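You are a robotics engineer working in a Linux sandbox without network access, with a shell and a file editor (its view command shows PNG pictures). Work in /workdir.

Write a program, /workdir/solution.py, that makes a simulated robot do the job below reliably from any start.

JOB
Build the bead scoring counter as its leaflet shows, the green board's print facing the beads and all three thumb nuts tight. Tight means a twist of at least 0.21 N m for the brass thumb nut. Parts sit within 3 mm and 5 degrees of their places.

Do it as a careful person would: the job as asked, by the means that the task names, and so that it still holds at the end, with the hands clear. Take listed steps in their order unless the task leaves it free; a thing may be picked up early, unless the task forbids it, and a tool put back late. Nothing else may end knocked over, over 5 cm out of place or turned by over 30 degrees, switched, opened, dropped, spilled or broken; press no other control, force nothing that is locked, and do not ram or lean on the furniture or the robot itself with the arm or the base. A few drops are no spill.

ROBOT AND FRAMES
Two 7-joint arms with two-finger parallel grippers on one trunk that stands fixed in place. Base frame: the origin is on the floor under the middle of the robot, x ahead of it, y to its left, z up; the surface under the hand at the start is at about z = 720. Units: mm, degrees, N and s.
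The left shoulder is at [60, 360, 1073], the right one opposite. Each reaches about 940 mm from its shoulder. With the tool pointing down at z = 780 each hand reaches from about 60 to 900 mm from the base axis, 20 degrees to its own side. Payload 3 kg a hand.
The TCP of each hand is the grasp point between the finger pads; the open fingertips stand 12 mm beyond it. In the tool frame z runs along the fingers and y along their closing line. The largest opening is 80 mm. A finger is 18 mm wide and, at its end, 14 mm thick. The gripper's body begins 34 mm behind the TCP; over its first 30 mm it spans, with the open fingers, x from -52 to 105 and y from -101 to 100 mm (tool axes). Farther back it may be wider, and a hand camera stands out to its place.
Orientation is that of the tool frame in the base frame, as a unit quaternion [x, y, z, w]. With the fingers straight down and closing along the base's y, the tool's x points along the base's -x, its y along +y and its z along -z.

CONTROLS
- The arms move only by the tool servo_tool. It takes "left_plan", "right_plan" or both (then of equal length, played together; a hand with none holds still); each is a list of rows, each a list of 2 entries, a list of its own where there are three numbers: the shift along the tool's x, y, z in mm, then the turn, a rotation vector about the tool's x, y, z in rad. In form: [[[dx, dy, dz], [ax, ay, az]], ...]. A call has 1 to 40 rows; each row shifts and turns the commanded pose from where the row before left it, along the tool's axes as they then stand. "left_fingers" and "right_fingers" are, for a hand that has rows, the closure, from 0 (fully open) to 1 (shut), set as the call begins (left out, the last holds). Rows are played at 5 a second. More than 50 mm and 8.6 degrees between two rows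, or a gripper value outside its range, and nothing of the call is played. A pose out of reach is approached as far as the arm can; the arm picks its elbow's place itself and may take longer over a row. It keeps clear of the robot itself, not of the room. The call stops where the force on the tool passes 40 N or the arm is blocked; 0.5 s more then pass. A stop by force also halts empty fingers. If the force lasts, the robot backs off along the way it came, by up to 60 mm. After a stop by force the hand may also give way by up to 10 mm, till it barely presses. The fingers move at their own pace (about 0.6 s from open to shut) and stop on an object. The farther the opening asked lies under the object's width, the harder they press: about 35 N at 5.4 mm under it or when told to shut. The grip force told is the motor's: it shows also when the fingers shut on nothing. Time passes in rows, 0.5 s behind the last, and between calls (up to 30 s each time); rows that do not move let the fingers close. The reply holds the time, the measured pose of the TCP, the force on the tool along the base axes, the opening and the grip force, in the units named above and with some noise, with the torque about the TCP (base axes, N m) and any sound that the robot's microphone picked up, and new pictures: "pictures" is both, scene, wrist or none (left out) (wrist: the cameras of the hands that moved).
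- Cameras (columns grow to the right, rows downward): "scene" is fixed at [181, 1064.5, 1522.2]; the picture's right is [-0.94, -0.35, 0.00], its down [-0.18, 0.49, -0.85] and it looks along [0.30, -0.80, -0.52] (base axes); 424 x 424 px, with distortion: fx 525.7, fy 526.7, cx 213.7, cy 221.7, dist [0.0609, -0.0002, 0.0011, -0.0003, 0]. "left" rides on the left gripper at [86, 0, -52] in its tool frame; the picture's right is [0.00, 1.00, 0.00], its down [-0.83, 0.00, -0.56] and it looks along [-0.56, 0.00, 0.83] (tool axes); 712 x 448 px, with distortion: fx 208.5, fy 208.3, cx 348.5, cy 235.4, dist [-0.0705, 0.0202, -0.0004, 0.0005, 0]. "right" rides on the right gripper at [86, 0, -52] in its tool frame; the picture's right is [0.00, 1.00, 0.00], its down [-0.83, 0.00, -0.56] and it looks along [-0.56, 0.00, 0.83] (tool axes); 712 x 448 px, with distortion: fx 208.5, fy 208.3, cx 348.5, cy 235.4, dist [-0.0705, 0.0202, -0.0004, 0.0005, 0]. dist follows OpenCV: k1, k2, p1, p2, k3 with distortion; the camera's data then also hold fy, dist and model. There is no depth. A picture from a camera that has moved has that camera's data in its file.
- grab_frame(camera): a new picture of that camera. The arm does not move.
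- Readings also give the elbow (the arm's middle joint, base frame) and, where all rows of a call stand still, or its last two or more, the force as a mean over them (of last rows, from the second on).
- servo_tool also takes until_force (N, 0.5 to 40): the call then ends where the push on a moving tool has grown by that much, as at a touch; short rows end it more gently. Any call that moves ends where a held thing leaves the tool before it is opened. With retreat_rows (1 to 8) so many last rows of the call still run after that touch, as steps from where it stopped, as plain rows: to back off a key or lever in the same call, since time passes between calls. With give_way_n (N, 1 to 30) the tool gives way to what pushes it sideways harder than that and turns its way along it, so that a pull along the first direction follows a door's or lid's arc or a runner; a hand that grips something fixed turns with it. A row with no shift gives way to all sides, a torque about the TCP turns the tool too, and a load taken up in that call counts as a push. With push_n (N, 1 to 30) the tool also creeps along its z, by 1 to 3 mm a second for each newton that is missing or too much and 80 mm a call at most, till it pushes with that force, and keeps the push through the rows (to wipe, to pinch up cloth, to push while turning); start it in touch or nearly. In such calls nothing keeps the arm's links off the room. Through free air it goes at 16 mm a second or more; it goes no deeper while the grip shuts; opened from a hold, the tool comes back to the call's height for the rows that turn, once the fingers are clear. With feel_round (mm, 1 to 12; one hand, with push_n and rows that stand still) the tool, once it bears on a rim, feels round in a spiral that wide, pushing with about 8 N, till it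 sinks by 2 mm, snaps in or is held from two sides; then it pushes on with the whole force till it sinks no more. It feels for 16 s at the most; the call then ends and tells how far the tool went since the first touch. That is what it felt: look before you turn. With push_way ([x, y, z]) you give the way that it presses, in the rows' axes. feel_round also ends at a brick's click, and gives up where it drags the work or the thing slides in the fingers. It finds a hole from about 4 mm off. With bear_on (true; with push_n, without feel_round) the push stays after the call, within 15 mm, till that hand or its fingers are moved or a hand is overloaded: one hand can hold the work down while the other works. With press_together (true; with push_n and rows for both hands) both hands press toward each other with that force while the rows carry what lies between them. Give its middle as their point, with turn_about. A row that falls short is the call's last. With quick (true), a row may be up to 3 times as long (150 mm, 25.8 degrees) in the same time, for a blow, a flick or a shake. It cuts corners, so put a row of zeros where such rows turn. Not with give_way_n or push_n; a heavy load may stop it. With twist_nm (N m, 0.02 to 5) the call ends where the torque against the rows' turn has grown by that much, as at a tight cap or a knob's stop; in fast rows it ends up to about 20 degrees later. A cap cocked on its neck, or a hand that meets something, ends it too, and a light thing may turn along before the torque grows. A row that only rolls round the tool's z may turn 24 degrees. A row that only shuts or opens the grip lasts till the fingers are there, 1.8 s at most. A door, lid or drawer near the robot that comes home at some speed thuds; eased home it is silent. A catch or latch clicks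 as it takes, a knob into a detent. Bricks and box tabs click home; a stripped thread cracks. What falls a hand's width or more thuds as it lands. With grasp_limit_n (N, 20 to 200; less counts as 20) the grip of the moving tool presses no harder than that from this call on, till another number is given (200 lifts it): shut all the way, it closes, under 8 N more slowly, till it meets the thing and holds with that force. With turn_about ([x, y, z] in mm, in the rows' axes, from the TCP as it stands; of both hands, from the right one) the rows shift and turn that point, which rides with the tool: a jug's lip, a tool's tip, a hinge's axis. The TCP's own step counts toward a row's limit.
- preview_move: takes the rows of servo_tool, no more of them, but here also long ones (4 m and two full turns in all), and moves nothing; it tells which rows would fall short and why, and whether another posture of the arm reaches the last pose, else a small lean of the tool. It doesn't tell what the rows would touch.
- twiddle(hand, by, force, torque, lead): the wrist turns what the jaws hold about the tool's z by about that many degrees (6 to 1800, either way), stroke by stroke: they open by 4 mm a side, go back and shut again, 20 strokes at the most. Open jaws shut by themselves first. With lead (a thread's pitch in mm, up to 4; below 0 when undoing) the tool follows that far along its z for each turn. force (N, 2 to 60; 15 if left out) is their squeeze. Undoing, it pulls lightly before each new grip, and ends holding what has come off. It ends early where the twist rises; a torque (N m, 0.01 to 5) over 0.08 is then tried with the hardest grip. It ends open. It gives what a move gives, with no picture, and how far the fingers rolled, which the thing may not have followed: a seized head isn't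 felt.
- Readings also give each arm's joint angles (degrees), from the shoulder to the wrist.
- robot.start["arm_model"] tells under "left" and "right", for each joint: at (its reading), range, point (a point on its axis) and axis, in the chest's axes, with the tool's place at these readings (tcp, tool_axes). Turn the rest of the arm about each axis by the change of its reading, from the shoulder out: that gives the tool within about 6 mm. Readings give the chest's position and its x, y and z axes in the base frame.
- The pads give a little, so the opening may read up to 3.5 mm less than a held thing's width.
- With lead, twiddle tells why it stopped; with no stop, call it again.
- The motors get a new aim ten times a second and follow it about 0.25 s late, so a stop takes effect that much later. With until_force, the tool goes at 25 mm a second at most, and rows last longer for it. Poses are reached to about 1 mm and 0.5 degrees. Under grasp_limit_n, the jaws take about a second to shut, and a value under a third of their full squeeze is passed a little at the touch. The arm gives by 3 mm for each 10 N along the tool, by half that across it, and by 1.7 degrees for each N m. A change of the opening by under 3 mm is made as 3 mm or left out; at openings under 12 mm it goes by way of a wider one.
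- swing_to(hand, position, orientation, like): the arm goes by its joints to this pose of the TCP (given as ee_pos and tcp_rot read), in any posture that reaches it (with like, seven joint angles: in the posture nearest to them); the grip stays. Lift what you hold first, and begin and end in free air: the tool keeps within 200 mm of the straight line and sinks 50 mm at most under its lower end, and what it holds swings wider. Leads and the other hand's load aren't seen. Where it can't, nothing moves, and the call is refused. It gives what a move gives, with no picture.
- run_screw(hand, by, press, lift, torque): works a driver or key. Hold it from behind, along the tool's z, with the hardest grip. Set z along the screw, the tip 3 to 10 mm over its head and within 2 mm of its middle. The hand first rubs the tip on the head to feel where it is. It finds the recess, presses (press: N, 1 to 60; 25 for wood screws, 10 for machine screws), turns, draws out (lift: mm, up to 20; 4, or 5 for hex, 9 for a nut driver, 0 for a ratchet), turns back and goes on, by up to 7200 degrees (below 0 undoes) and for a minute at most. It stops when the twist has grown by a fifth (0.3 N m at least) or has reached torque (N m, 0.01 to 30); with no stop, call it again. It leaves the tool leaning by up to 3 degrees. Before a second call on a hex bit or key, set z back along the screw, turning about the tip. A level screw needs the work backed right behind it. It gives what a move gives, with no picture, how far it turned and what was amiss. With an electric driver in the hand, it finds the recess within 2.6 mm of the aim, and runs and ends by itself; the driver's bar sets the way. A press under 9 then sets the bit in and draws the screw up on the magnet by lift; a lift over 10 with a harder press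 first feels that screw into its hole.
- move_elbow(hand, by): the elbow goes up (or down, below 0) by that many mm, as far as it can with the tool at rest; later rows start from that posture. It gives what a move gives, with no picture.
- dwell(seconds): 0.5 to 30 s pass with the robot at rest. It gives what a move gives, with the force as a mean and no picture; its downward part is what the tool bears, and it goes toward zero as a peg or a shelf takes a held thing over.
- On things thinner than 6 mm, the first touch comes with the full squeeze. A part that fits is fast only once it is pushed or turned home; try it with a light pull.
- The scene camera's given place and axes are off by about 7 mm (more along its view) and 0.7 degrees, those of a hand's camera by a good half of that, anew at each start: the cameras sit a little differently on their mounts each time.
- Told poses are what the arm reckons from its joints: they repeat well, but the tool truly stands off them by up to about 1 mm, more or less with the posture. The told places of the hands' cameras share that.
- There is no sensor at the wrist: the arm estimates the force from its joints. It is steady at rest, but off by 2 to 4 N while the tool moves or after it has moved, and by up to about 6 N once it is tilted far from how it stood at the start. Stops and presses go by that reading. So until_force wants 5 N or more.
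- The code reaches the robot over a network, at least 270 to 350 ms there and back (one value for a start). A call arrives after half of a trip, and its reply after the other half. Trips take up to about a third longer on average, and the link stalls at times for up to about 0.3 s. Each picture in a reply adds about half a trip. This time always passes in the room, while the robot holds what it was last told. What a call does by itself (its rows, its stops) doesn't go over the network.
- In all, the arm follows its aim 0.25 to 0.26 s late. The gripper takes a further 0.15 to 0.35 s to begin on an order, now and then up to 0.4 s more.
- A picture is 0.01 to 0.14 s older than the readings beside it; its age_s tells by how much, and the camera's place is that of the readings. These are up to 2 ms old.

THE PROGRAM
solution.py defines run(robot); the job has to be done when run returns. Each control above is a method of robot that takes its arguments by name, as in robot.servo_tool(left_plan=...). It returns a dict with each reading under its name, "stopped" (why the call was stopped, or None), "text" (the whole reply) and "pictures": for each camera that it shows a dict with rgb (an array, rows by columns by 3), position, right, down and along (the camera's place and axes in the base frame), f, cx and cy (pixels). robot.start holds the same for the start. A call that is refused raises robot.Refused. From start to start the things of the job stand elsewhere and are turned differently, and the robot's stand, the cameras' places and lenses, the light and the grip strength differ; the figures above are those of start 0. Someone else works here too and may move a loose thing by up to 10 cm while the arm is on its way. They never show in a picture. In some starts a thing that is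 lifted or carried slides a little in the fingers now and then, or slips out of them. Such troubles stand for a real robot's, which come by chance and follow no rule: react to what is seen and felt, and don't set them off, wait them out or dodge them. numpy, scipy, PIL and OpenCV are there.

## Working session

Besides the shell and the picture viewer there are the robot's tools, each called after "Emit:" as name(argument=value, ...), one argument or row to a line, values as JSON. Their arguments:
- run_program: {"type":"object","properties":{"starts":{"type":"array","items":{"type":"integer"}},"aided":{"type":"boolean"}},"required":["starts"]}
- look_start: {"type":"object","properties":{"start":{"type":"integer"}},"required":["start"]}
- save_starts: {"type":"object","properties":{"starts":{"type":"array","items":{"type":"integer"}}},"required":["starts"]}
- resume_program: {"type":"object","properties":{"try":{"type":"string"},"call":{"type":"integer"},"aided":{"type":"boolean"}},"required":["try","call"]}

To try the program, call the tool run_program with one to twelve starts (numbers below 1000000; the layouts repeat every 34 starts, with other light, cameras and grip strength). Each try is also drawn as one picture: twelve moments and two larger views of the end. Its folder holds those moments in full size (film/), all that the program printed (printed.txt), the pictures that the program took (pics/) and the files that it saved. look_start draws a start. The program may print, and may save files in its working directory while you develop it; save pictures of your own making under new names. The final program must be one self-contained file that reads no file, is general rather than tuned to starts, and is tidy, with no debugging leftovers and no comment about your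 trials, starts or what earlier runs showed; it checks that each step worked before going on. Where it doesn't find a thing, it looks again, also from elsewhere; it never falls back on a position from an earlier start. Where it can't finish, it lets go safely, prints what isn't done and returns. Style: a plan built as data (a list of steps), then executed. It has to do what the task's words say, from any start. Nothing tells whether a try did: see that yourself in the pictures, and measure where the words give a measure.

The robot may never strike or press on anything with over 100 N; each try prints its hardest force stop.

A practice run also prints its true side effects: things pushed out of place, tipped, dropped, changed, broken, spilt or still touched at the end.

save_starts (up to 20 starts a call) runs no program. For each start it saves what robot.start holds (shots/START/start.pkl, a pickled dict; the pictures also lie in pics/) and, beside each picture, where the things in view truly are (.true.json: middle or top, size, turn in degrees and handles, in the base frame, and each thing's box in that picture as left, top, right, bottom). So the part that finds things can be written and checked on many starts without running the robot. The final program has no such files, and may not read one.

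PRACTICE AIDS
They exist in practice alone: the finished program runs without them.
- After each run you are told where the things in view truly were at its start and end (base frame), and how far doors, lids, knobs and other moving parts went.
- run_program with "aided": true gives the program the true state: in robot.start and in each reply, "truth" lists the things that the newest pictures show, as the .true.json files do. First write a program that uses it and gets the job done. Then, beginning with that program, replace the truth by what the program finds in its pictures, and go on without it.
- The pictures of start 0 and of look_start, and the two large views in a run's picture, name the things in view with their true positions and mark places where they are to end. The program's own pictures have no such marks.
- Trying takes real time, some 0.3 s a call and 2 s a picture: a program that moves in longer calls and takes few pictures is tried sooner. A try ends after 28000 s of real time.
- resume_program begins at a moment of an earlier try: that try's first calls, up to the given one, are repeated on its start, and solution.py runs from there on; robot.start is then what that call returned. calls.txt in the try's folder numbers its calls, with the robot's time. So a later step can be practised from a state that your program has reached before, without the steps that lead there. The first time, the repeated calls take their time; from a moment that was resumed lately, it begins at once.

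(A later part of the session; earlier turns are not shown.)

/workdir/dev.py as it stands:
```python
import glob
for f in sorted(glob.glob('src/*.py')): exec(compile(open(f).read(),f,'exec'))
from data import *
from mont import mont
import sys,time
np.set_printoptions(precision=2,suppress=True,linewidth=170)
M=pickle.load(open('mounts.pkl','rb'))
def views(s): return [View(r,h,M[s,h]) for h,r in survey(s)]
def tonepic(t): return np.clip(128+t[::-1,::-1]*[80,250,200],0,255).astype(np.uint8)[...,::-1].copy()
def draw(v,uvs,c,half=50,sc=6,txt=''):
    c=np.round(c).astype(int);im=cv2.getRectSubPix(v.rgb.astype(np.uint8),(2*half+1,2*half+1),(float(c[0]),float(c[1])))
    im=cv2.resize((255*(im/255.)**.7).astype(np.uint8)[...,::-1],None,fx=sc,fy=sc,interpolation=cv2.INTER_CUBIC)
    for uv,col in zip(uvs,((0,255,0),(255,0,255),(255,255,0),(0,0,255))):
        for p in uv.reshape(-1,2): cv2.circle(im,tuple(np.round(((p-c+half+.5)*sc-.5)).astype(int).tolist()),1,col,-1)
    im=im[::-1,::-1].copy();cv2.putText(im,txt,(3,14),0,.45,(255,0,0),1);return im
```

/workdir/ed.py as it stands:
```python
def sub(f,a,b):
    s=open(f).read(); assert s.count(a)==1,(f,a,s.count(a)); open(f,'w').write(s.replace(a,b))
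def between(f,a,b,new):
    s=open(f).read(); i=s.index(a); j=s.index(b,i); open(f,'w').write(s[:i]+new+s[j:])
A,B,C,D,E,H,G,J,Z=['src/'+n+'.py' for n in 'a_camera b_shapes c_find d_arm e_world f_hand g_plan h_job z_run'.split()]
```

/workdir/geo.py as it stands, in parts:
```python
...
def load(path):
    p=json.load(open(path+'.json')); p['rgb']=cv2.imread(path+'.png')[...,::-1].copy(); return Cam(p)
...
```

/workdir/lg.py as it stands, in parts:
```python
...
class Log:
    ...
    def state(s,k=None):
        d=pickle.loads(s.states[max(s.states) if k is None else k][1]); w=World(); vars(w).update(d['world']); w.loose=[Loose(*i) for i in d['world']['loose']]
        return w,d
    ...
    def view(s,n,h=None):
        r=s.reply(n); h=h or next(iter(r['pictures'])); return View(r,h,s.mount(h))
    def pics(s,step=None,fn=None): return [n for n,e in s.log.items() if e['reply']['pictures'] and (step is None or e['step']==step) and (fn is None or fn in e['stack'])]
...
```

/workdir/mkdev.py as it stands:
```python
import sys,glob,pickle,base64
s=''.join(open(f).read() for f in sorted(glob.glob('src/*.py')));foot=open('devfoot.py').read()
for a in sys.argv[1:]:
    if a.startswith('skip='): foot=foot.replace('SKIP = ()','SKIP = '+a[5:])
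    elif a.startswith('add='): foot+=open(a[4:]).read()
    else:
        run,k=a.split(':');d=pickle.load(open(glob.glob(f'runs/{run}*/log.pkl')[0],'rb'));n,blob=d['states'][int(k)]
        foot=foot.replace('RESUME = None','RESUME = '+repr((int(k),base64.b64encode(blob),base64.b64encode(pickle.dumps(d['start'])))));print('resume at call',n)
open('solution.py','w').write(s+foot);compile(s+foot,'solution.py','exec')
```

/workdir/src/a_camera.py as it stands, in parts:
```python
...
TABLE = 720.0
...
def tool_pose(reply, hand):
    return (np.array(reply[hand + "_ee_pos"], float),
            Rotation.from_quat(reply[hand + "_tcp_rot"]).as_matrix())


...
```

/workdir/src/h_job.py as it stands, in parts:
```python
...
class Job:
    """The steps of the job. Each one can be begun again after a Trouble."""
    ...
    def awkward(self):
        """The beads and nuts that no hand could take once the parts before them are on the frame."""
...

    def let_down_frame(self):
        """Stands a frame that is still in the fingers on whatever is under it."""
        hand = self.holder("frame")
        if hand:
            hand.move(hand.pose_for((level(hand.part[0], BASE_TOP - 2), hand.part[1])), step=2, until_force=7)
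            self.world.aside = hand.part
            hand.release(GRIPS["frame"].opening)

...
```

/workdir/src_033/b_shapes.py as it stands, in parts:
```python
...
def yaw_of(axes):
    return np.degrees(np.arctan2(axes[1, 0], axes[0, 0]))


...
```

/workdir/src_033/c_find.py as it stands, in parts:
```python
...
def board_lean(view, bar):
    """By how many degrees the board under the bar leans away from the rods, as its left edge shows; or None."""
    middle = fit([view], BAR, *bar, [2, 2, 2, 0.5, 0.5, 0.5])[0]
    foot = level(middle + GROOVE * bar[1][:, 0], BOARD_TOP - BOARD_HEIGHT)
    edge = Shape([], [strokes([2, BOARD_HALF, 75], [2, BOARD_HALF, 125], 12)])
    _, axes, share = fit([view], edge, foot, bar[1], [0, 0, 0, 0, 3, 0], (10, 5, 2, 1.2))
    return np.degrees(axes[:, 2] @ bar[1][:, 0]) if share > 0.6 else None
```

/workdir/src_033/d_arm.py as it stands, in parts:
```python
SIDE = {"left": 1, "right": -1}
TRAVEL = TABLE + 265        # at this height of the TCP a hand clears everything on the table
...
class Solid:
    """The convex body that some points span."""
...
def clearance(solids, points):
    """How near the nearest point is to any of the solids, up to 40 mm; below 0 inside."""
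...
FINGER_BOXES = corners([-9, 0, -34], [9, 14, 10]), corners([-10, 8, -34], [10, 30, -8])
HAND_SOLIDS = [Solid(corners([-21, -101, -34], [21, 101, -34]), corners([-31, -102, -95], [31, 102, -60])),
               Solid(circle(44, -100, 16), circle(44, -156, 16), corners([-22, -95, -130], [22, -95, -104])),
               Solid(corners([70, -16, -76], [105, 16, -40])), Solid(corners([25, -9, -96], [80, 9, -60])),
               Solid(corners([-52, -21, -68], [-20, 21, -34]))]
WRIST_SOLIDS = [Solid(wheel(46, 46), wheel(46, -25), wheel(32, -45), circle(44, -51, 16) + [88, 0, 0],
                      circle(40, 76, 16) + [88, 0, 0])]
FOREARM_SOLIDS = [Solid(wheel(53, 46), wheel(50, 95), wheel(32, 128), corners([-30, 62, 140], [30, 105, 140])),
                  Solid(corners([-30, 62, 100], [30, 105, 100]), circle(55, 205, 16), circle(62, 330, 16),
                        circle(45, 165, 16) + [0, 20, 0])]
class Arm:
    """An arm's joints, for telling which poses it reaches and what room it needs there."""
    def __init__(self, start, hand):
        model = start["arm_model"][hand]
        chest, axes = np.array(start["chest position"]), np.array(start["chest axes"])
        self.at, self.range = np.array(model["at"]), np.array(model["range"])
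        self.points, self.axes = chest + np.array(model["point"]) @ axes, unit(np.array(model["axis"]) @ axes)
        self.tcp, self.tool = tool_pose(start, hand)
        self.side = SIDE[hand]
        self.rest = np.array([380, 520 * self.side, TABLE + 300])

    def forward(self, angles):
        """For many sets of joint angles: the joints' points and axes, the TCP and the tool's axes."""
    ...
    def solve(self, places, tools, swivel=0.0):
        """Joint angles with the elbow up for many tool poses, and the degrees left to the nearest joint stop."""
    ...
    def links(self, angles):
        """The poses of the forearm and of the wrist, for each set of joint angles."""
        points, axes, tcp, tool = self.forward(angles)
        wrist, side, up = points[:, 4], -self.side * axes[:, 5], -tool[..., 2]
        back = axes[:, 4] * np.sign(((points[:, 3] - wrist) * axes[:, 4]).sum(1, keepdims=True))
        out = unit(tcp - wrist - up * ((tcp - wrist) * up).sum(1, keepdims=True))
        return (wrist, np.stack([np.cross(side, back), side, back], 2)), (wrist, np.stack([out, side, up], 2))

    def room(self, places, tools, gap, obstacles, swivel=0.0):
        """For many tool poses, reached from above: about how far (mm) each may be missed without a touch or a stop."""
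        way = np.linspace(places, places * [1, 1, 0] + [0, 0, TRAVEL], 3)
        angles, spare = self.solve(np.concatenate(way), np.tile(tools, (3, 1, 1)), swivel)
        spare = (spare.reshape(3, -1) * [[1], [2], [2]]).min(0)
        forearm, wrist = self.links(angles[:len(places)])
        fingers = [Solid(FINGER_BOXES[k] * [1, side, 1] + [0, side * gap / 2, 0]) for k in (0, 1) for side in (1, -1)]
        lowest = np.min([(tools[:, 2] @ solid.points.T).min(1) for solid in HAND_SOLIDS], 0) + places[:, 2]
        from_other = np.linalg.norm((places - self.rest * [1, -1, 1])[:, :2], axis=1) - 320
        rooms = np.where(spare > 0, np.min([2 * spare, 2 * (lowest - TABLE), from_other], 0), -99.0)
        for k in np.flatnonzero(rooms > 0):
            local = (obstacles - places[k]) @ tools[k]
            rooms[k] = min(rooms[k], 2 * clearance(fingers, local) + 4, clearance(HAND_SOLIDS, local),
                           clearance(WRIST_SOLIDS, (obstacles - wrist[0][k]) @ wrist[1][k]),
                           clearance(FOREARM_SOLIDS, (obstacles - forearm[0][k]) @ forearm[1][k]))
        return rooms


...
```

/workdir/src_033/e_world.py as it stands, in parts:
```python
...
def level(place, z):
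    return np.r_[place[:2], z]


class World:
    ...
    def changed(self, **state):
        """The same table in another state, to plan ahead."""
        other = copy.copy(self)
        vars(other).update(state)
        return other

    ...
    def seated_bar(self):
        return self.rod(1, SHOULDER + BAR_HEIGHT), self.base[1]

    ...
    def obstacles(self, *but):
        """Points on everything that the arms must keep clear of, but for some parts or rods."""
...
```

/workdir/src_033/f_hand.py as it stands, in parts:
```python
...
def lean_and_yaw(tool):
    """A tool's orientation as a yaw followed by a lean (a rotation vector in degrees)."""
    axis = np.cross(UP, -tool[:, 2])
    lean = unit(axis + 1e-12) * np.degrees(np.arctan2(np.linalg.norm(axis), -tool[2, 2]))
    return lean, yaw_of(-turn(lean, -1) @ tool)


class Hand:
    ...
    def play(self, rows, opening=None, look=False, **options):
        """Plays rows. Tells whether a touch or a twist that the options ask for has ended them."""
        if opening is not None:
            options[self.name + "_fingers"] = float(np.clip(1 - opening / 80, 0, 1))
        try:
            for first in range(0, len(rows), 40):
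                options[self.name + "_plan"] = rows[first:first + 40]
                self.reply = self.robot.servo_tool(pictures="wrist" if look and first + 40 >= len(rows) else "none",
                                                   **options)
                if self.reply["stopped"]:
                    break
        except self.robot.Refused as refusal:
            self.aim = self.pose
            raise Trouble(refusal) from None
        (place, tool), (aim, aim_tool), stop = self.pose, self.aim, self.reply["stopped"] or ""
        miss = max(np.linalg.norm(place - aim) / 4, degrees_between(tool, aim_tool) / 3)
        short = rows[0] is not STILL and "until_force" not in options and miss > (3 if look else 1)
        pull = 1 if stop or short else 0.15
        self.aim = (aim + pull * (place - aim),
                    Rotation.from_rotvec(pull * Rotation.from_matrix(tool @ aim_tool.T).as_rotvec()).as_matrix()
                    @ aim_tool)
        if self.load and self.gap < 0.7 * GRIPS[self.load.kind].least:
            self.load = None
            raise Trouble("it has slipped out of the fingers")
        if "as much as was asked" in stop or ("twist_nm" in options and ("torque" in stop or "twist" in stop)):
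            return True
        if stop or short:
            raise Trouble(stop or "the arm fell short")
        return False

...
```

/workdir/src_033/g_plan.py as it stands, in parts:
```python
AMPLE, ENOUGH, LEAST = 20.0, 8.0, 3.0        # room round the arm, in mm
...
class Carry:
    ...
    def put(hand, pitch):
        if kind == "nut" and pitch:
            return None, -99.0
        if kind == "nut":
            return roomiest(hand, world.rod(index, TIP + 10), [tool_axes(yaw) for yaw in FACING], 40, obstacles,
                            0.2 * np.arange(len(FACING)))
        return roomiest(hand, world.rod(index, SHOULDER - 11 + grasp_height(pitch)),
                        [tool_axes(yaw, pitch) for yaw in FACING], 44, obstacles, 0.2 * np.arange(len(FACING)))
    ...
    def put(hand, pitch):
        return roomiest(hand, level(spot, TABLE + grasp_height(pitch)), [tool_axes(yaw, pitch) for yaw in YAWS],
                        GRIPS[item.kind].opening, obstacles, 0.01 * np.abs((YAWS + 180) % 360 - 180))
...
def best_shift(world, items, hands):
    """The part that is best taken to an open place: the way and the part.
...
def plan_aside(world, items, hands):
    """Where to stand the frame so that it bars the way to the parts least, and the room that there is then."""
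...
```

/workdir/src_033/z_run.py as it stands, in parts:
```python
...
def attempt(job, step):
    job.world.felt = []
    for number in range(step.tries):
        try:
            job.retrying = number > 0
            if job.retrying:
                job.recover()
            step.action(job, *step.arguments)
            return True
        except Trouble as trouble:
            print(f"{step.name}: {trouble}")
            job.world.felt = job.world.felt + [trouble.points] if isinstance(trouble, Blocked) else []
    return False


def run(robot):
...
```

```bash
cd /workdir && cat > t74.py <<'EOF'
from lg import *
from multiprocessing import Pool
def f(run):
    L=Log(run[5:]);out=[];arms={h:Arm(L.start,h) for h in SIDE}
    for n,e in L.log.items():
        if 'descend' in e['stack'] and 'pick' in e['stack']:
            h='left' if 'left_plan' in e['args'] else 'right';arm=arms[h];r=e['reply'];p,t=tool_pose(r,h);w,_=L.state(e['step'])
            a=np.array(r[h+'_joint angles']);way=np.linspace(p,level(p,TRAVEL),3);pl=arm.solve(way,np.array([t]*3))[0]
            obs=w.obstacles()
            def cl(a):
                fo,wr=arm.links(a[None]);return min(clearance(FOREARM_SOLIDS,(obs-fo[0][0])@fo[1][0]),clearance(WRIST_SOLIDS,(obs-wr[0][0])@wr[1][0]))
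            b=pl[0].copy();b[4]=pl[2,4]
            out.append((run[5:],e['step'],n,a[2],a[5],pl[2,5],a[4]-pl[0,4],pl[1,4]-pl[0,4],pl[2,4]-pl[0,4],cl(pl[0]),cl(a),cl(b)))
    return out
runs=[r for p in ('026','027','030','031','034') for r in sorted(glob.glob(f'runs/{p}*'))]
with Pool(2) as P: res=sum(P.map(f,runs),[])
print(len(res));print('run step n | q3 q6 q6top | dq5 actual, mid, top | clearance planned actual with-top-q5')
for r in sorted(res,key=lambda r:-abs(r[6]))[:32]: print(*r[:3],np.round(r[3:]))
print()
for r in res:
    if r[10]<12 and r[9]>0 and r[0][:3]!='034': print(*r[:3],np.round(r[3:]))
EOF
python t74.py
```

```text
615
run step n | q3 q6 q6top | dq5 actual, mid, top | clearance planned actual with-top-q5
026_start55 22 378 [ -36.  -15.   24. -117. -104.  -73.   40.   40.   40.]
034_start1004 5 94 [-5. -6.  6. 40. 23. 39. 34.  2.  7.]
031_start71 23 326 [-19.  -5.  26.  40.  38.  59.  40.  40.   8.]
026_start47 10 131 [ 12.   0.  51. -37. -46. -51.  40.  40.  40.]
026_start54 4 69 [  9.   5.  50. -34. -26. -30.  40.  40.  40.]
026_start48 3 31 [  9.   2.  51. -33. -39. -44.  40.  40.  40.]
034_start1004 5 117 [-5. -4.  8. 33. 17. 30. 25. -8. -2.]
027_start61 5 154 [ 17.  17.  49. -33.  -8. -11.  40.  40.  40.]
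027_start57 14 204 [ 11.   0.  52. -32. -49. -54.  40.  40.  40.]
031_start69 16 242 [-8.  1. 35. 31. 32. 39. 40. 40. 26.]
030_start77 10 167 [-8.  4. 43. 31. 25. 30. 40. 40. 40.]
034_start1004 5 161 [-4. -4.  8. 30. 16. 30. 23. -8. -3.]
027_start60 4 95 [ 10.   8.  49. -30. -20. -24.  40.  40.  40.]
034_start1004 5 149 [-4. -5.  7. 29. 21. 36. 40. 10. 10.]
030_start65 20 315 [ 15.  18.  48. -29.   1.   1.  40.  40.  40.]
034_start1004 5 105 [-4. -6.  6. 28. 23. 36. 40. 10. 10.]
034_start1004 5 138 [-4. -4.  8. 28. 17. 31. 25. -1. -2.]
027_start63 10 117 [  9.   5.  48. -26. -26. -31.  40.  40.  40.]
026_start51 16 223 [ 18.  19.  47. -26. -12. -21.  24.  40.  26.]
031_start74 10 127 [-17.  22.  49.  25.  -8. -11.  40.  40.  40.]
030_start77 5 114 [  9.   9.  48. -24. -16. -21.  40.  40.  40.]
026_start49 16 187 [ 12.  16.  45. -24. -10. -15.  40.  40.  40.]
026_start53 12 175 [ 10.  11.  48. -24. -12. -16.  40.  40.  40.]
030_start65 10 141 [ 10.  13.  50. -23. -10. -13.  40.  40.  40.]
026_start55 14 198 [-6.  8. 52. 22.  6.  7. 40. 40. 40.]
030_start80 4 76 [ 10.  12.  47. -22. -11. -15.  40.  40.  40.]
026_start51 2 20 [ 13.  23.  54. -21.  -1.  -2.  40.  40.  40.]
030_start77 11 181 [-11.  19.  48.  21.   5.   7.  40.  40.  40.]
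026_start55 12 175 [-8.  5. 34. 20. 22. 31. 40. 40. 38.]
031_start76 12 129 [-4.  4. 53. 20. 28. 30. 40. 40. 40.]
031_start73 5 65 [  7.   9.  50. -20. -16. -19.  40.  40.  40.]
026_start48 13 144 [  7.   5.  49. -20. -29. -34.  40.  40.  40.]

026_start48 22 327 [ 0. 35. 59. -0. -0. -0.  9. 10.  9.]
027_start56 1 21 [ 2. 69. 84. -3. -0. -1.  8.  8.  8.]
027_start61 13 291 [  8.  24.  36.  -9.  -8. -19.  15.  11.  -2.]
027_start63 13 152 [ 0. 51. 73. -1. -1. -1. 11. 12. 10.]
027_start64 9 98 [ 2. 64. 83. -3. -0. -0. 11. 12. 11.]
030_start67 9 155 [ 10.  22.  35. -11.  -8. -19.  13.   9.  -4.]
030_start68 9 155 [ 1. 72. 92. -1. -0. -1. 12. 12. 11.]
030_start77 13 209 [ 2. 71. 92. -2.  0.  0. 11. 12. 12.]
031_start100 12 140 [ 1. 51. 73. -1.  0.  0. 12. 12. 12.]
031_start101 23 495 [ 0. 29. 55. -0. -0. -0. 10.  9. 10.]
031_start69 23 387 [ 0. 11. 47. -0.  0.  1.  9.  9.  9.]
031_start84 5 98 [-1. -0. 10.  8.  5. 12. 13.  8.  3.]
```

```bash
cd /workdir && cat > t75.py <<'EOF'
from lg import *
from multiprocessing import Pool
import types,time
W=pickle.load(open('worlds.pkl','rb'))
L=Log('034_start1004');W[1004]=('034',L.state(1)[0],L.start)
def f(k):
    run,w0,start=W[k];job=Job(types.SimpleNamespace(start=start));w=job.world;vars(w).update(vars(w0));t=time.process_time()
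    items=job.awkward();out=[]
    while items:
        c,it=best_shift(w,items,job.hands)
        if c.room<ENOUGH and not w.aside:
            pose,room=plan_aside(w,items,job.hands)
            out.append(f'ASIDE {room:.1f} vs {c.room:.1f}')
            if room>max(LEAST,c.room+2): w.aside=pose;continue
        if c.room<LEAST: out.append('STUCK');break
        out.append(f'{it.kind[0]}{it.place[0]:.0f},{it.place[1]:.0f} r{c.room:.1f}');it.place=level(c.put[0],it.place[2]);items=[i for i in items if i is not it]
    return k,round(time.process_time()-t),*out
with Pool(2) as P:
    for r in P.imap(f,sorted(W)):
        if len(r)>2: print(*r,flush=True)
EOF
python t75.py > before.txt
cat > e18.py <<'EOF'
from ed import *
sub(D,"""        forearm, wrist = self.links(angles[:len(places)])
""","""        low, _, high = angles.reshape(3, -1, 7)
        forearm, wrist = self.links(low)
        lagging = self.links(np.where(np.arange(7) == 4, high, low))[0]     # the forearm may not roll on the way down
""")
sub(D,"""                           clearance(WRIST_SOLIDS, (obstacles - wrist[0][k]) @ wrist[1][k]),
                           clearance(FOREARM_SOLIDS, (obstacles - forearm[0][k]) @ forearm[1][k]))
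""","""                           *(clearance(solids, (obstacles - link[0][k]) @ link[1][k]) for solids, link in
                             ((WRIST_SOLIDS, wrist), (FOREARM_SOLIDS, forearm), (FOREARM_SOLIDS, lagging))))
""")
EOF
python e18.py; python t75.py > after.txt; cat before.txt; echo; cat after.txt
```

```text
Still running in the background as job /tmp/bash_jobs.1000/80eaf95f7eb3 (pid 4872).
```

```bash
cd /workdir && cat before.txt; echo; cat after.txt; top -bn1 | head -12
```

```text
0 58 w750,1 r12.8 ASIDE 20.0 vs -0.4 n808,-56 r20.0
7 61 ASIDE 20.0 vs -2.7 n790,-23 r20.0 y848,-49 r20.0
9 46 ASIDE 20.0 vs -0.7 w842,-100 r20.0
12 59 ASIDE 20.0 vs 6.5 b700,-34 r20.0
13 50 ASIDE 18.6 vs 3.2 r770,-20 r18.6
16 58 ASIDE 18.9 vs 3.9 w782,-108 r20.0 y862,-41 r17.1
18 50 ASIDE 12.3 vs -2.7 w844,33 r12.3
19 64 ASIDE 17.2 vs 6.4 y835,-101 r17.2 r811,-32 r20.0
22 113 n766,-17 r8.2 ASIDE 9.7 vs -2.7 w828,31 r9.7
24 45 ASIDE 19.8 vs 3.8 r820,-101 r19.8
26 62 ASIDE 19.6 vs 6.5 y665,-37 r19.6 w781,25 r19.7
27 93 ASIDE 12.0 vs 6.6 b726,32 r20.0 b837,-2 r18.9 y773,-111 r12.0
28 53 ASIDE 17.7 vs 4.5 r770,5 r17.7
31 38 ASIDE 20.0 vs 4.1 r772,-13 r20.0
32 78 ASIDE 12.8 vs 7.7 r673,-137 r14.7 r753,-148 r12.8
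33 119 ASIDE 13.1 vs 6.9 w728,-27 r20.0 b726,62 r20.0 y795,-23 r20.0 STUCK
1004 53 y774,63 r17.6 w842,33 r10.1

0 60 w750,1 r12.8 ASIDE 20.0 vs -0.2 n808,-56 r20.0
7 65 ASIDE 20.0 vs -2.7 n790,-23 r20.0 y848,-49 r20.0
9 48 ASIDE 20.0 vs -0.7 w842,-100 r20.0
12 65 ASIDE 20.0 vs 6.5 b700,-34 r20.0
13 55 ASIDE 18.6 vs 3.2 r770,-20 r18.6
top - 10:28:09 up  4:56,  0 users,  load average: 2.16, 2.04, 1.61
Tasks: 84 total, 3 running, 81 sleep, 0 d-sleep, 0 stopped, 0 zombie
%Cpu(s):100.0 us,  0.0 sy,  0.0 ni,  0.0 id,  0.0 wa,  0.0 hi,  0.0 si,  0.0 st 
MiB Mem :   3984.7 total,   3481.4 free,    431.8 used,    308.3 buff/cache     
MiB Swap:      0.0 total,      0.0 free,      0.0 used.   3553.0 avail Mem 

  PID USER      PR  NI    VIRT    RES    SHR S  %CPU  %MEM     TIME+ COMMAND
 4981 agent     20   0  488688  87472  16584 R  96.6   2.1   5:49.72 python3.13
 4982 agent     20   0  477268  76000  16544 R  96.6   1.9   5:50.77 python3.13
  448 root      20   0       0      0      0 I   4.8   0.0   2:16.94 kdamond.0
 5206 agent     20   0    8484   5588   3328 R   4.8   0.1   0:00.01 top
    1 root      10 -10   66008  13736   9960 S   0.0   0.3   1:46.06 process_a+
```

```bash
cd /workdir && cat > e19.py <<'EOF'
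from ed import *
sub(D,"""        self.rest = np.array([380, 520 * self.side, TABLE + 300])
""","""        self.rest = np.array([380, 520 * self.side, TABLE + 300])
        self.barred = []            # poses of the tool at which the arm was blocked in the step at hand
""")
sub(D,"""        low, _, high = angles""","""        for place, tool in self.barred:
            spare[(np.linalg.norm((places - place)[:, :2], axis=1) < 30) & (tools[..., 2] @ tool[:, 2] > 0.92)] = -1
        low, _, high = angles""")
sub(H,"""        if stop or short:
            raise""","""        if "blocked" in stop:
            self.arm.barred.append(self.pose)
        if stop or short:
            raise""")
sub(Z,"""    job.world.felt = []
    for number""","""    job.forget_touches()
    for number""")
sub(J,"""    def let_down_frame(self):""","""    def forget_touches(self):
        self.world.felt = []
        for hand in self.hands:
            hand.arm.barred = []

    def let_down_frame(self):""")
EOF
python e19.py
```

```text
(no output)
```

```bash
cd /workdir && diff <(cut -d' ' -f1,3- before.txt) <(cut -d' ' -f1,3- after.txt)
```

```text
1c1
< 0 w750,1 r12.8 ASIDE 20.0 vs -0.4 n808,-56 r20.0
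---
> 0 w750,1 r12.8 ASIDE 20.0 vs -0.2 n808,-56 r20.0
6c6
< 16 ASIDE 18.9 vs 3.9 w782,-108 r20.0 y862,-41 r17.1
---
> 16 ASIDE 7.9 vs 3.9 w782,-108 r20.0 y862,-41 r18.9 w862,43 r8.2
10c10
< 24 ASIDE 19.8 vs 3.8 r820,-101 r19.8
---
> 24 ASIDE 19.8 vs 3.3 r820,-101 r19.8
15,17c15,17
< 32 ASIDE 12.8 vs 7.7 r673,-137 r14.7 r753,-148 r12.8
< 33 ASIDE 13.1 vs 6.9 w728,-27 r20.0 b726,62 r20.0 y795,-23 r20.0 STUCK
< 1004 y774,63 r17.6 w842,33 r10.1
---
> 32 ASIDE 12.8 vs 6.1 r673,-137 r14.7 r753,-148 r12.8
> 33 ASIDE 13.1 vs 6.8 w728,-27 r20.0 b726,62 r20.0 y809,82 r20.0 y795,-23 r18.1 STUCK
> 1004 ASIDE 13.0 vs -2.9 w842,33 r13.0
```

```bash
cd /workdir && python mkdev.py
```

```text
(no output)
```

Emit:
run_program(
  starts=[1004,1036,1042,1053,1008,1047],
)

```text
start 1004: the program ran to its end; ended at 1386 s after 491 calls; force stops 0; side effects: none; picture: runs/035_start1004/film.png
truly, at the start (base frame, mm): white score bead middle [613.0, 115.0, 730.0], turned -128.0 degrees; white score bead middle [483.0, 242.0, 730.0], turned 62.0 degrees; white score bead middle [842.0, 34.0, 730.0], turned -99.0 degrees; white score bead middle [735.0, -29.0, 730.0], turned -145.0 degrees; black score bead middle [728.0, -103.0, 730.0], turned 146.0 degrees; yellow score bead middle [774.0, 63.0, 730.0], turned -158.0 degrees; yellow score bead middle [629.0, -247.0, 730.0], turned -92.0 degrees; yellow score bead middle [655.0, 187.0, 730.0], turned -13.0 degrees; yellow score bead middle [744.0, 137.0, 730.0], turned -80.0 degrees; black score bead middle [467.0, -196.0, 730.0], turned -160.0 degrees; red score bead middle [849.0, 219.0, 730.0], turned 111.0 degrees; red score bead middle [745.0, 249.0, 730.0], turned -50.0 degrees; red score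 bead middle [446.0, 38.0, 730.0], turned 38.0 degrees; red score bead middle [523.0, 27.0, 730.0], turned -85.0 degrees; black score bead middle [811.0, 140.0, 730.0], turned -33.0 degrees; green back board middle [798.0, -267.0, 803.0], turned -90.0 degrees
truly, at the end (base frame, mm): white score bead middle [651.0, 23.0, 750.0], turned -150.0 degrees; white score bead middle [651.0, 24.0, 790.0], turned 64.0 degrees; white score bead middle [651.0, 24.0, 770.0], turned 146.0 degrees; white score bead middle [651.0, 24.0, 810.0], turned 35.0 degrees; black score bead middle [649.0, -101.0, 830.0], turned 9.0 degrees; yellow score bead middle [651.0, -39.0, 810.0], turned 22.0 degrees; yellow score bead middle [650.0, -38.0, 750.0], turned -91.0 degrees; yellow score bead middle [650.0, -39.0, 770.0], turned -15.0 degrees; yellow score bead middle [650.0, -38.0, 790.0], turned -64.0 degrees; black score bead middle [650.0, -38.0, 830.0], turned -162.0 degrees; red score bead middle [650.0, -101.0, 810.0], turned 128.0 degrees; red score bead middle [649.0, -101.0, 770.0], turned -49.0 degrees; red score bead middle [649.0, -100.0, 750.0], turned 46.0 degrees; red score bead middle [650.0, -101.0, 790.0], turned -70.0 degrees; black score bead middle [650.0, 23.0, 830.0], turned -42.0 degrees; green back board middle [671.0, -39.0, 804.0], turned -90.0 degrees
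The counter is built.
calls 491 t 1386.0 heard []

start 1036: the program ran to its end; ended at 1899 s after 670 calls; force stops 0; side effects: none; picture: runs/035_start1036/film.png
truly, at the start (base frame, mm): white score bead middle [782.0, -109.0, 730.0], turned -81.0 degrees; white score bead middle [472.0, 209.0, 730.0], turned -77.0 degrees; white score bead middle [861.0, 43.0, 730.0], turned -176.0 degrees; white score bead middle [779.0, 72.0, 730.0], turned -36.0 degrees; black score bead middle [530.0, -8.0, 730.0], turned 150.0 degrees; yellow score bead middle [541.0, -297.0, 730.0], turned -12.0 degrees; yellow score bead middle [513.0, -175.0, 730.0], turned 147.0 degrees; yellow score bead middle [863.0, -42.0, 730.0], turned 28.0 degrees; yellow score bead middle [580.0, -74.0, 730.0], turned -64.0 degrees; black score bead middle [715.0, 110.0, 730.0], turned 71.0 degrees; red score bead middle [683.0, 186.0, 730.0], turned 56.0 degrees; red score bead middle [615.0, 263.0, 730.0], turned 107.0 degrees; red score bead middle [634.0, -193.0, 730.0], turned 173.0 degrees; red score bead middle [599.0, 51.0, 730.0], turned -3.0 degrees; black score bead middle [611.0, 162.0, 730.0], turned -5.0 degrees; green back board middle [846.0, -251.0, 803.0], turned -103.0 degrees
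truly, at the end (base frame, mm): white score bead middle [700.0, 24.0, 770.0], turned -71.0 degrees; white score bead middle [700.0, 24.0, 750.0], turned -78.0 degrees; white score bead middle [700.0, 24.0, 790.0], turned 154.0 degrees; white score bead middle [700.0, 24.0, 810.0], turned -153.0 degrees; black score bead middle [699.0, -38.0, 830.0], turned 158.0 degrees; yellow score bead middle [700.0, -39.0, 750.0], turned -13.0 degrees; yellow score bead middle [700.0, -38.0, 770.0], turned 97.0 degrees; yellow score bead middle [700.0, -38.0, 790.0], turned -163.0 degrees; yellow score bead middle [700.0, -38.0, 810.0], turned -76.0 degrees; black score bead middle [700.0, -101.0, 830.0], turned -150.0 degrees; red score bead middle [700.0, -101.0, 810.0], turned 54.0 degrees; red score bead middle [700.0, -101.0, 790.0], turned 128.0 degrees; red score bead middle [700.0, -101.0, 750.0], turned -141.0 degrees; red score bead middle [700.0, -101.0, 770.0], turned 7.0 degrees; black score bead middle [700.0, 23.0, 830.0], turned 5.0 degrees; green back board middle [721.0, -39.0, 804.0], turned -90.0 degrees
white bead 4 on the left rod: it has slipped out of the fingers
yellow bead 1 on the middle rod: it has slipped out of the fingers
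yellow bead 1 on the middle rod: the fingers shut to 0.0 mm
yellow bead 1 on the middle rod: things have been moved
yellow bead 1 on the middle rod: it has slipped out of the fingers
red bead 3 on the right rod: it has slipped out of the fingers
The counter is built.
calls 670 t 1899.3 heard [(259, 'thud'), (364, 'thud')]

start 1042: the program ran to its end; ended at 1321 s after 445 calls; force stops 0; side effects: none; picture: runs/035_start1042/film.png
truly, at the start (base frame, mm): white score bead middle [785.0, 243.0, 730.0], turned -84.0 degrees; white score bead middle [514.0, 304.0, 730.0], turned 26.0 degrees; white score bead middle [777.0, 321.0, 730.0], turned -51.0 degrees; white score bead middle [828.0, 31.0, 730.0], turned -180.0 degrees; black score bead middle [709.0, 204.0, 730.0], turned -84.0 degrees; yellow score bead middle [557.0, -141.0, 730.0], turned -123.0 degrees; yellow score bead middle [544.0, -237.0, 730.0], turned 24.0 degrees; yellow score bead middle [600.0, 315.0, 730.0], turned -71.0 degrees; yellow score bead middle [550.0, 188.0, 730.0], turned -174.0 degrees; black score bead middle [825.0, 85.0, 730.0], turned 101.0 degrees; red score bead middle [695.0, 286.0, 730.0], turned -46.0 degrees; red score bead middle [444.0, 216.0, 730.0], turned -64.0 degrees; red score bead middle [640.0, 184.0, 730.0], turned 161.0 degrees; red score bead middle [717.0, 113.0, 730.0], turned -163.0 degrees; black score bead middle [544.0, -19.0, 730.0], turned 141.0 degrees; green back board middle [809.0, -196.0, 803.0], turned -80.0 degrees
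truly, at the end (base frame, mm): white score bead middle [650.0, 74.0, 750.0], turned -84.0 degrees; white score bead middle [651.0, 73.0, 770.0], turned 26.0 degrees; white score bead middle [651.0, 73.0, 790.0], turned -52.0 degrees; white score bead middle [651.0, 73.0, 810.0], turned -131.0 degrees; black score bead middle [651.0, 73.0, 830.0], turned -84.0 degrees; yellow score bead middle [651.0, 11.0, 750.0], turned -124.0 degrees; yellow score bead middle [650.0, 11.0, 790.0], turned 13.0 degrees; yellow score bead middle [650.0, 12.0, 810.0], turned -63.0 degrees; yellow score bead middle [650.0, 12.0, 770.0], turned -170.0 degrees; black score bead middle [650.0, -51.0, 830.0], turned 76.0 degrees; red score bead middle [649.0, -51.0, 770.0], turned -45.0 degrees; red score bead middle [650.0, -51.0, 750.0], turned -34.0 degrees; red score bead middle [650.0, -50.0, 790.0], turned 161.0 degrees; red score bead middle [650.0, -51.0, 810.0], turned 31.0 degrees; black score bead middle [650.0, 12.0, 830.0], turned 150.0 degrees; green back board middle [671.0, 11.0, 804.0], turned -90.0 degrees
The counter is built.
calls 445 t 1321.0 heard []

start 1053: the program ran to its end; ended at 1529 s after 498 calls; force stops 0; side effects: none; picture: runs/035_start1053/film.png
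truly, at the start (base frame, mm): white score bead middle [556.0, 240.0, 730.0], turned -114.0 degrees; white score bead middle [728.0, -27.0, 730.0], turned 8.0 degrees; white score bead middle [722.0, 171.0, 730.0], turned 115.0 degrees; white score bead middle [824.0, 238.0, 730.0], turned -44.0 degrees; black score bead middle [442.0, 55.0, 730.0], turned -158.0 degrees; yellow score bead middle [796.0, -23.0, 730.0], turned 72.0 degrees; yellow score bead middle [546.0, -161.0, 730.0], turned 108.0 degrees; yellow score bead middle [619.0, 169.0, 730.0], turned -11.0 degrees; yellow score bead middle [809.0, 81.0, 730.0], turned 152.0 degrees; black score bead middle [654.0, 234.0, 730.0], turned 121.0 degrees; red score bead middle [467.0, 309.0, 730.0], turned -168.0 degrees; red score bead middle [566.0, 26.0, 730.0], turned -55.0 degrees; red score bead middle [497.0, -230.0, 730.0], turned 103.0 degrees; red score bead middle [666.0, 297.0, 730.0], turned -158.0 degrees; black score bead middle [726.0, 62.0, 730.0], turned -122.0 degrees; green back board middle [774.0, -167.0, 803.0], turned -94.0 degrees
truly, at the end (base frame, mm): white score bead middle [651.0, 74.0, 790.0], turned -114.0 degrees; white score bead middle [651.0, 74.0, 750.0], turned 16.0 degrees; white score bead middle [651.0, 74.0, 770.0], turned -28.0 degrees; white score bead middle [651.0, 74.0, 810.0], turned 1.0 degrees; black score bead middle [651.0, 74.0, 830.0], turned -159.0 degrees; yellow score bead middle [650.0, 12.0, 790.0], turned -30.0 degrees; yellow score bead middle [650.0, 12.0, 770.0], turned 109.0 degrees; yellow score bead middle [650.0, 12.0, 750.0], turned -42.0 degrees; yellow score bead middle [649.0, 12.0, 810.0], turned -140.0 degrees; black score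 bead middle [650.0, -50.0, 830.0], turned 114.0 degrees; red score bead middle [650.0, -50.0, 770.0], turned -142.0 degrees; red score bead middle [650.0, -50.0, 810.0], turned -13.0 degrees; red score bead middle [650.0, -50.0, 790.0], turned 103.0 degrees; red score bead middle [649.0, -50.0, 750.0], turned -150.0 degrees; black score bead middle [649.0, 12.0, 830.0], turned -116.0 degrees; green back board middle [671.0, 12.0, 804.0], turned -90.0 degrees
bar on the rods: it has slipped out of the fingers
The counter is built.
calls 498 t 1529.2 heard []

start 1008: the program ran to its end; ended at 1556 s after 518 calls; force stops 0; side effects: none; picture: runs/035_start1008/film.png
truly, at the start (base frame, mm): white score bead middle [785.0, 243.0, 730.0], turned -84.0 degrees; white score bead middle [514.0, 304.0, 730.0], turned 26.0 degrees; white score bead middle [777.0, 321.0, 730.0], turned -51.0 degrees; white score bead middle [828.0, 31.0, 730.0], turned -180.0 degrees; black score bead middle [709.0, 204.0, 730.0], turned -84.0 degrees; yellow score bead middle [557.0, -141.0, 730.0], turned -123.0 degrees; yellow score bead middle [544.0, -237.0, 730.0], turned 24.0 degrees; yellow score bead middle [600.0, 315.0, 730.0], turned -71.0 degrees; yellow score bead middle [550.0, 188.0, 730.0], turned -174.0 degrees; black score bead middle [825.0, 85.0, 730.0], turned 101.0 degrees; red score bead middle [695.0, 286.0, 730.0], turned -46.0 degrees; red score bead middle [444.0, 216.0, 730.0], turned -64.0 degrees; red score bead middle [640.0, 184.0, 730.0], turned 161.0 degrees; red score bead middle [717.0, 113.0, 730.0], turned -163.0 degrees; black score bead middle [544.0, -19.0, 730.0], turned 141.0 degrees; green back board middle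 [809.0, -196.0, 803.0], turned -80.0 degrees
truly, at the end (base frame, mm): white score bead middle [650.0, 73.0, 790.0], turned -82.0 degrees; white score bead middle [650.0, 74.0, 770.0], turned 26.0 degrees; white score bead middle [650.0, 73.0, 810.0], turned -48.0 degrees; white score bead middle [650.0, 74.0, 750.0], turned -110.0 degrees; black score bead middle [650.0, 73.0, 830.0], turned -83.0 degrees; yellow score bead middle [650.0, 11.0, 790.0], turned -136.0 degrees; yellow score bead middle [650.0, 12.0, 810.0], turned 15.0 degrees; yellow score bead middle [650.0, 12.0, 770.0], turned -91.0 degrees; yellow score bead middle [650.0, 12.0, 750.0], turned 170.0 degrees; black score bead middle [650.0, -50.0, 830.0], turned 155.0 degrees; red score bead middle [650.0, -50.0, 810.0], turned -146.0 degrees; red score bead middle [650.0, -50.0, 790.0], turned -112.0 degrees; red score bead middle [650.0, -50.0, 750.0], turned -111.0 degrees; red score bead middle [650.0, -50.0, 770.0], turned 36.0 degrees; black score bead middle [650.0, 11.0, 830.0], turned 152.0 degrees; green back board middle [673.0, 11.0, 804.0], turned -90.0 degrees
bring awkward parts into the open: the hand has met something
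white bead 4 on the left rod: it is not there
board upright: the arm fell short
The counter is built.
calls 518 t 1555.5 heard []

start 1047: the program ran to its end; ended at 1576 s after 532 calls; force stops 0; side effects: none; picture: runs/035_start1047/film.png
truly, at the start (base frame, mm): white score bead middle [759.0, 212.0, 730.0], turned 97.0 degrees; white score bead middle [625.0, 338.0, 730.0], turned 50.0 degrees; white score bead middle [732.0, 143.0, 730.0], turned 154.0 degrees; white score bead middle [827.0, 309.0, 730.0], turned -48.0 degrees; black score bead middle [837.0, -1.0, 730.0], turned 92.0 degrees; yellow score bead middle [536.0, -291.0, 730.0], turned -15.0 degrees; yellow score bead middle [774.0, -111.0, 730.0], turned -20.0 degrees; yellow score bead middle [641.0, 191.0, 730.0], turned 71.0 degrees; yellow score bead middle [562.0, 257.0, 730.0], turned 67.0 degrees; black score bead middle [726.0, 32.0, 730.0], turned 20.0 degrees; red score bead middle [813.0, 82.0, 730.0], turned 169.0 degrees; red score bead middle [503.0, 250.0, 730.0], turned 88.0 degrees; red score bead middle [557.0, -71.0, 730.0], turned 153.0 degrees; red score bead middle [733.0, 312.0, 730.0], turned -109.0 degrees; black score bead middle [501.0, 68.0, 730.0], turned -23.0 degrees; green back board middle [837.0, -167.0, 803.0], turned -90.0 degrees
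truly, at the end (base frame, mm): white score bead middle [650.0, 74.0, 750.0], turned 84.0 degrees; white score bead middle [650.0, 74.0, 790.0], turned 30.0 degrees; white score bead middle [650.0, 74.0, 810.0], turned 170.0 degrees; white score bead middle [650.0, 74.0, 770.0], turned -9.0 degrees; black score bead middle [649.0, -51.0, 830.0], turned -120.0 degrees; yellow score bead middle [650.0, 12.0, 790.0], turned 7.0 degrees; yellow score bead middle [650.0, 12.0, 810.0], turned -20.0 degrees; yellow score bead middle [650.0, 11.0, 770.0], turned 68.0 degrees; yellow score bead middle [650.0, 12.0, 750.0], turned 68.0 degrees; black score bead middle [650.0, 12.0, 830.0], turned 20.0 degrees; red score bead middle [650.0, -50.0, 770.0], turned 169.0 degrees; red score bead middle [650.0, -50.0, 810.0], turned 89.0 degrees; red score bead middle [650.0, -51.0, 750.0], turned 112.0 degrees; red score bead middle [650.0, -51.0, 790.0], turned -101.0 degrees; black score bead middle [650.0, 74.0, 830.0], turned -26.0 degrees; green back board middle [673.0, 12.0, 804.0], turned -90.0 degrees
white bead 2 on the left rod: it is not there
bar on the rods: it has slipped out of the fingers
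bar on the rods: it has slipped out of the fingers
The counter is built.
calls 532 t 1575.5 heard [(337, 'thud')]
```

```bash
cd /workdir; cat > t76.py <<'EOF'
from lg import *
for run in sorted(glob.glob('runs/035*'))+sorted(glob.glob('runs/031*')):
    L=Log(run[5:])
    if 24 not in L.states: continue
    w,_=L.state(24)
    print(run,w.base[0],[np.round(board_lean(L.view(n),w.seated_bar()) or 99,2).item() for n in L.pics(24)], 'after seating',np.round(np.degrees(L.state(19)[0].board[1][:,2]@w.base[1][:,0]),2))
EOF
python t76.py; cat t31.py
```

```text
runs/035_start1004 [648.55 -38.51 740.  ] [2.74, -2.12, -2.1, -2.14] after seating -0.09
runs/035_start1008 [648.94  11.48 740.  ] [-0.18] after seating -0.35
runs/035_start1036 [700.94 -38.61 740.  ] [3.33, -1.04] after seating -0.57
runs/035_start1042 [649.23  12.29 740.  ] [2.79, -1.69, -1.7] after seating -0.47
runs/035_start1047 [648.91  12.19 740.  ] [0.36] after seating -0.38
runs/035_start1053 [649.77  12.38 740.  ] [2.96, -1.51, -1.54] after seating -0.4
runs/031_start101 [649.01  10.91 740.  ] [2.57, -2.6, -2.53, -2.43, -2.2] after seating -0.33
runs/031_start69 [ 600.09 -138.69  740.  ] [-0.39] after seating -0.32
runs/031_start71 [600.32 -88.27 740.  ] [-0.62] after seating -0.33
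runs/031_start73 [599.79 -88.49 740.  ] [0.1] after seating -0.44
runs/031_start74 [599.56 -38.32 740.  ] [0.32] after seating -0.18
runs/031_start76 [599.42  12.17 740.  ] [0.31] after seating -0.51
runs/031_start84 [699.11 -37.   740.  ] [0.22] after seating -0.41
from lg import *
# show the calls round each recover
for s in sys.argv[2:]:
    L=Log(f'{sys.argv[1]}_start{s}');print('== start',s)
    for n,e in L.log.items():
        if e['stack'][0] in('recover','give_up') and L.log[n-1]['stack'][0] not in('recover','give_up'):
            print('-- step',e['step']);L.show(n-4,n+1)
```

```bash
cd /workdir && python t31.py 035 1008 | cut -c1-220; python - <<'EOF'
from lg import *
L=Log('035_start1008');w,_=L.state(1)
n=next(n for n,e in L.log.items() if e['stack'][0]=='recover')-1
e=L.log[n];h='left' if 'left_plan' in e['args'] else 'right';r=e['reply'];p,t=tool_pose(r,h);arm=Arm(L.start,h)
print(n,h,p,lean_and_yaw(t),r[h+'_joint angles'],w.leaflet[0],yaw_of(w.leaflet[1]),L.state(2)[0].leaflet[0])
obs=w.changed(aside=(np.array([400,0,740.]),np.eye(3))).obstacles(min(w.loose,key=lambda i:np.linalg.norm(i.place-p)))
loc=(obs-p)@t
for s in HAND_SOLIDS+[Solid(FINGER_BOXES[k] * [1, side, 1] + [0, side * 25, 0]) for k in (0, 1) for side in (1, -1)]:
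    d=(loc@s.faces[:,:3].T+s.faces[:,3]).max(1);k=d.argmin();print(round(d[k],1),obs[k].round(),loc[k].round())
fo,wr=arm.links(np.array([r[h+'_joint angles']]))
for S,l in((FOREARM_SOLIDS,fo),(WRIST_SOLIDS,wr)):
  for s in S:
    loc=(obs-l[0][0])@l[1][0];d=(loc@s.faces[:,:3].T+s.faces[:,3]).max(1);k=d.argmin();print('arm',round(d[k],1),obs[k].round(),loc[k].round())
print(Log('035_start1042').state(1)[0].leaflet[0],yaw_of(Log('035_start1042').state(1)[0].leaflet[1]))
EOF
```

```text
== start 1008
-- step 1
37 166 clear_awkward/bring_into_open/pick/view r [828.9  30.3 984.3] gap 50.0 F [0.5, -0.1, 0.4] T [-0.01, 0.02, -0.08] PIC 
38 168 lear_awkward/bring_into_open/pick/lift_elbow r [829.1  30.  985. ] gap 50.0 F [0.3, -0.3, 0.8] T [-0.09, 0.17, -0.1]  
39 171 clear_awkward/bring_into_open/pick/view r [829.9  29.6 791.2] gap 50.0 F [0.2, 0.5, 0.7] T [-0.14, 0.14, -0.14] PIC 
40 175 clear_awkward/bring_into_open/pick/descend r [828.6  31.1 744.1] gap 50.0 F [0.0, -0.2, 1.7] T [-0.13, 0.18, -0.11]  stopped in row 11 (right hand): the force on the t
41 176 recover/withdraw r [828.6  30.3 744.7] gap 50.0 F [0.3, 0.6, 1.2] T [-0.18, 0.08, -0.17]  
42 177 recover/withdraw r [828.6  30.3 744.6] gap 50.0 F [0.2, 0.6, 1.3] T [-0.18, 0.09, -0.17]  
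-- step 5
135 487 thread_bead/release l [650.4  73.7 887.7] gap 44.3 F [-1.0, 0.3, 0.2] T [-0.1, 0.03, 0.11]  
136 490 ead_bead/shows_bead/<genexpr>/<genexpr>/view l [558.7  73.1 985. ] gap 44.3 F [-0.9, -1.1, 0.9] T [0.17, 0.12, 0.03] PIC 
137 494 thread_bead/fetch/pick/view l [777.2 321.6 984.6] gap 50.0 F [-1.7, -0.3, 0.9] T [-0.07, -0.07, 0.02] PIC 
138 497 thread_bead/fetch/pick/view l [777.6 321.6 789.4] gap 50.0 F [0.0, -1.1, 0.6] T [-0.03, 0.13, -0.12] PIC 
139 499 recover/withdraw l [777.6 321.6 789.6] gap 50.0 F [-0.1, -1.1, 0.6] T [-0.04, 0.12, -0.13]  
140 500 recover/withdraw l [777.6 321.6 789.6] gap 50.0 F [0.0, -1.1, 0.6] T [-0.04, 0.13, -0.1]  
-- step 24
505 1527 place_nut/tighten_nut/holds_fast/roll r [649.4 -49.9 914. ] gap 28.1 F [-0.3, 0.8, 0.0] T [-0.09, 0.0, 0.18]  
506 1528 place_nut/tighten_nut/release r [649.4 -50.  914.1] gap 40.0 F [-0.2, -0.4, -0.2] T [-0.15, 0.08, -0.04]  
507 1530 place_nut/tighten_nut/view r [649.7 -49.9 954.9] gap 40.0 F [-1.4, -0.6, -1.2] T [-0.02, -0.08, -0.04] PIC 
508 1535 right_board/use/park r [ 376.1 -517.7 1021. ] gap 40.0 F [0.5, 0.4, 0.5] T [-0.14, 0.1, 0.0]  
509 1536 recover/withdraw l [ 378.5  519.9 1019.6] gap 79.6 F [-0.3, -0.1, 2.0] T [-0.16, 0.16, 0.09]  
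510 1537 recover/withdraw l [ 378.5  519.9 1019.6] gap 79.6 F [-0.2, 0.0, 1.9] T [-0.15, 0.18, 0.07]  
40 right [828.6  31.1 744.1] (array([ 15.01, -26.74,   0.  ]), np.float64(-150.31324820544103)) [24.7, 80.7, 4.2, 46.4, -4.1, 22.3, -182.1] [899.98   3.43 722.  ] 1.8663599934795505 [899.98   3.43 722.  ]
22.3 [734. 119. 738.] [ -36. -123.  -15.]
63.6 [756. -28. 734.] [-85.  15. -38.]
38.3 [952.  41. 813.] [131.  53.  -2.]
55.5 [952.  29. 813.] [126.  63.  -4.]
9.6 [781. -17. 734.] [-61.  19. -24.]
29.6 [898.  -9. 724.] [24. 69. 39.]
0.1 [819.  68. 738.] [  5. -36.  10.]
32.3 [911. -20. 743.] [39. 85. 24.]
16.2 [809.  77. 738.] [  2. -50.   8.]
arm 87.4 [693. -87. 732.] [-112.  -41.  -92.]
arm 89.5 [402. -62. 915.] [-115.  119.  213.]
arm 68.6 [ 789. -120.  884.] [  69. -113.  -32.]
[897.67   2.   722.  ] 2.0198749233532904
```

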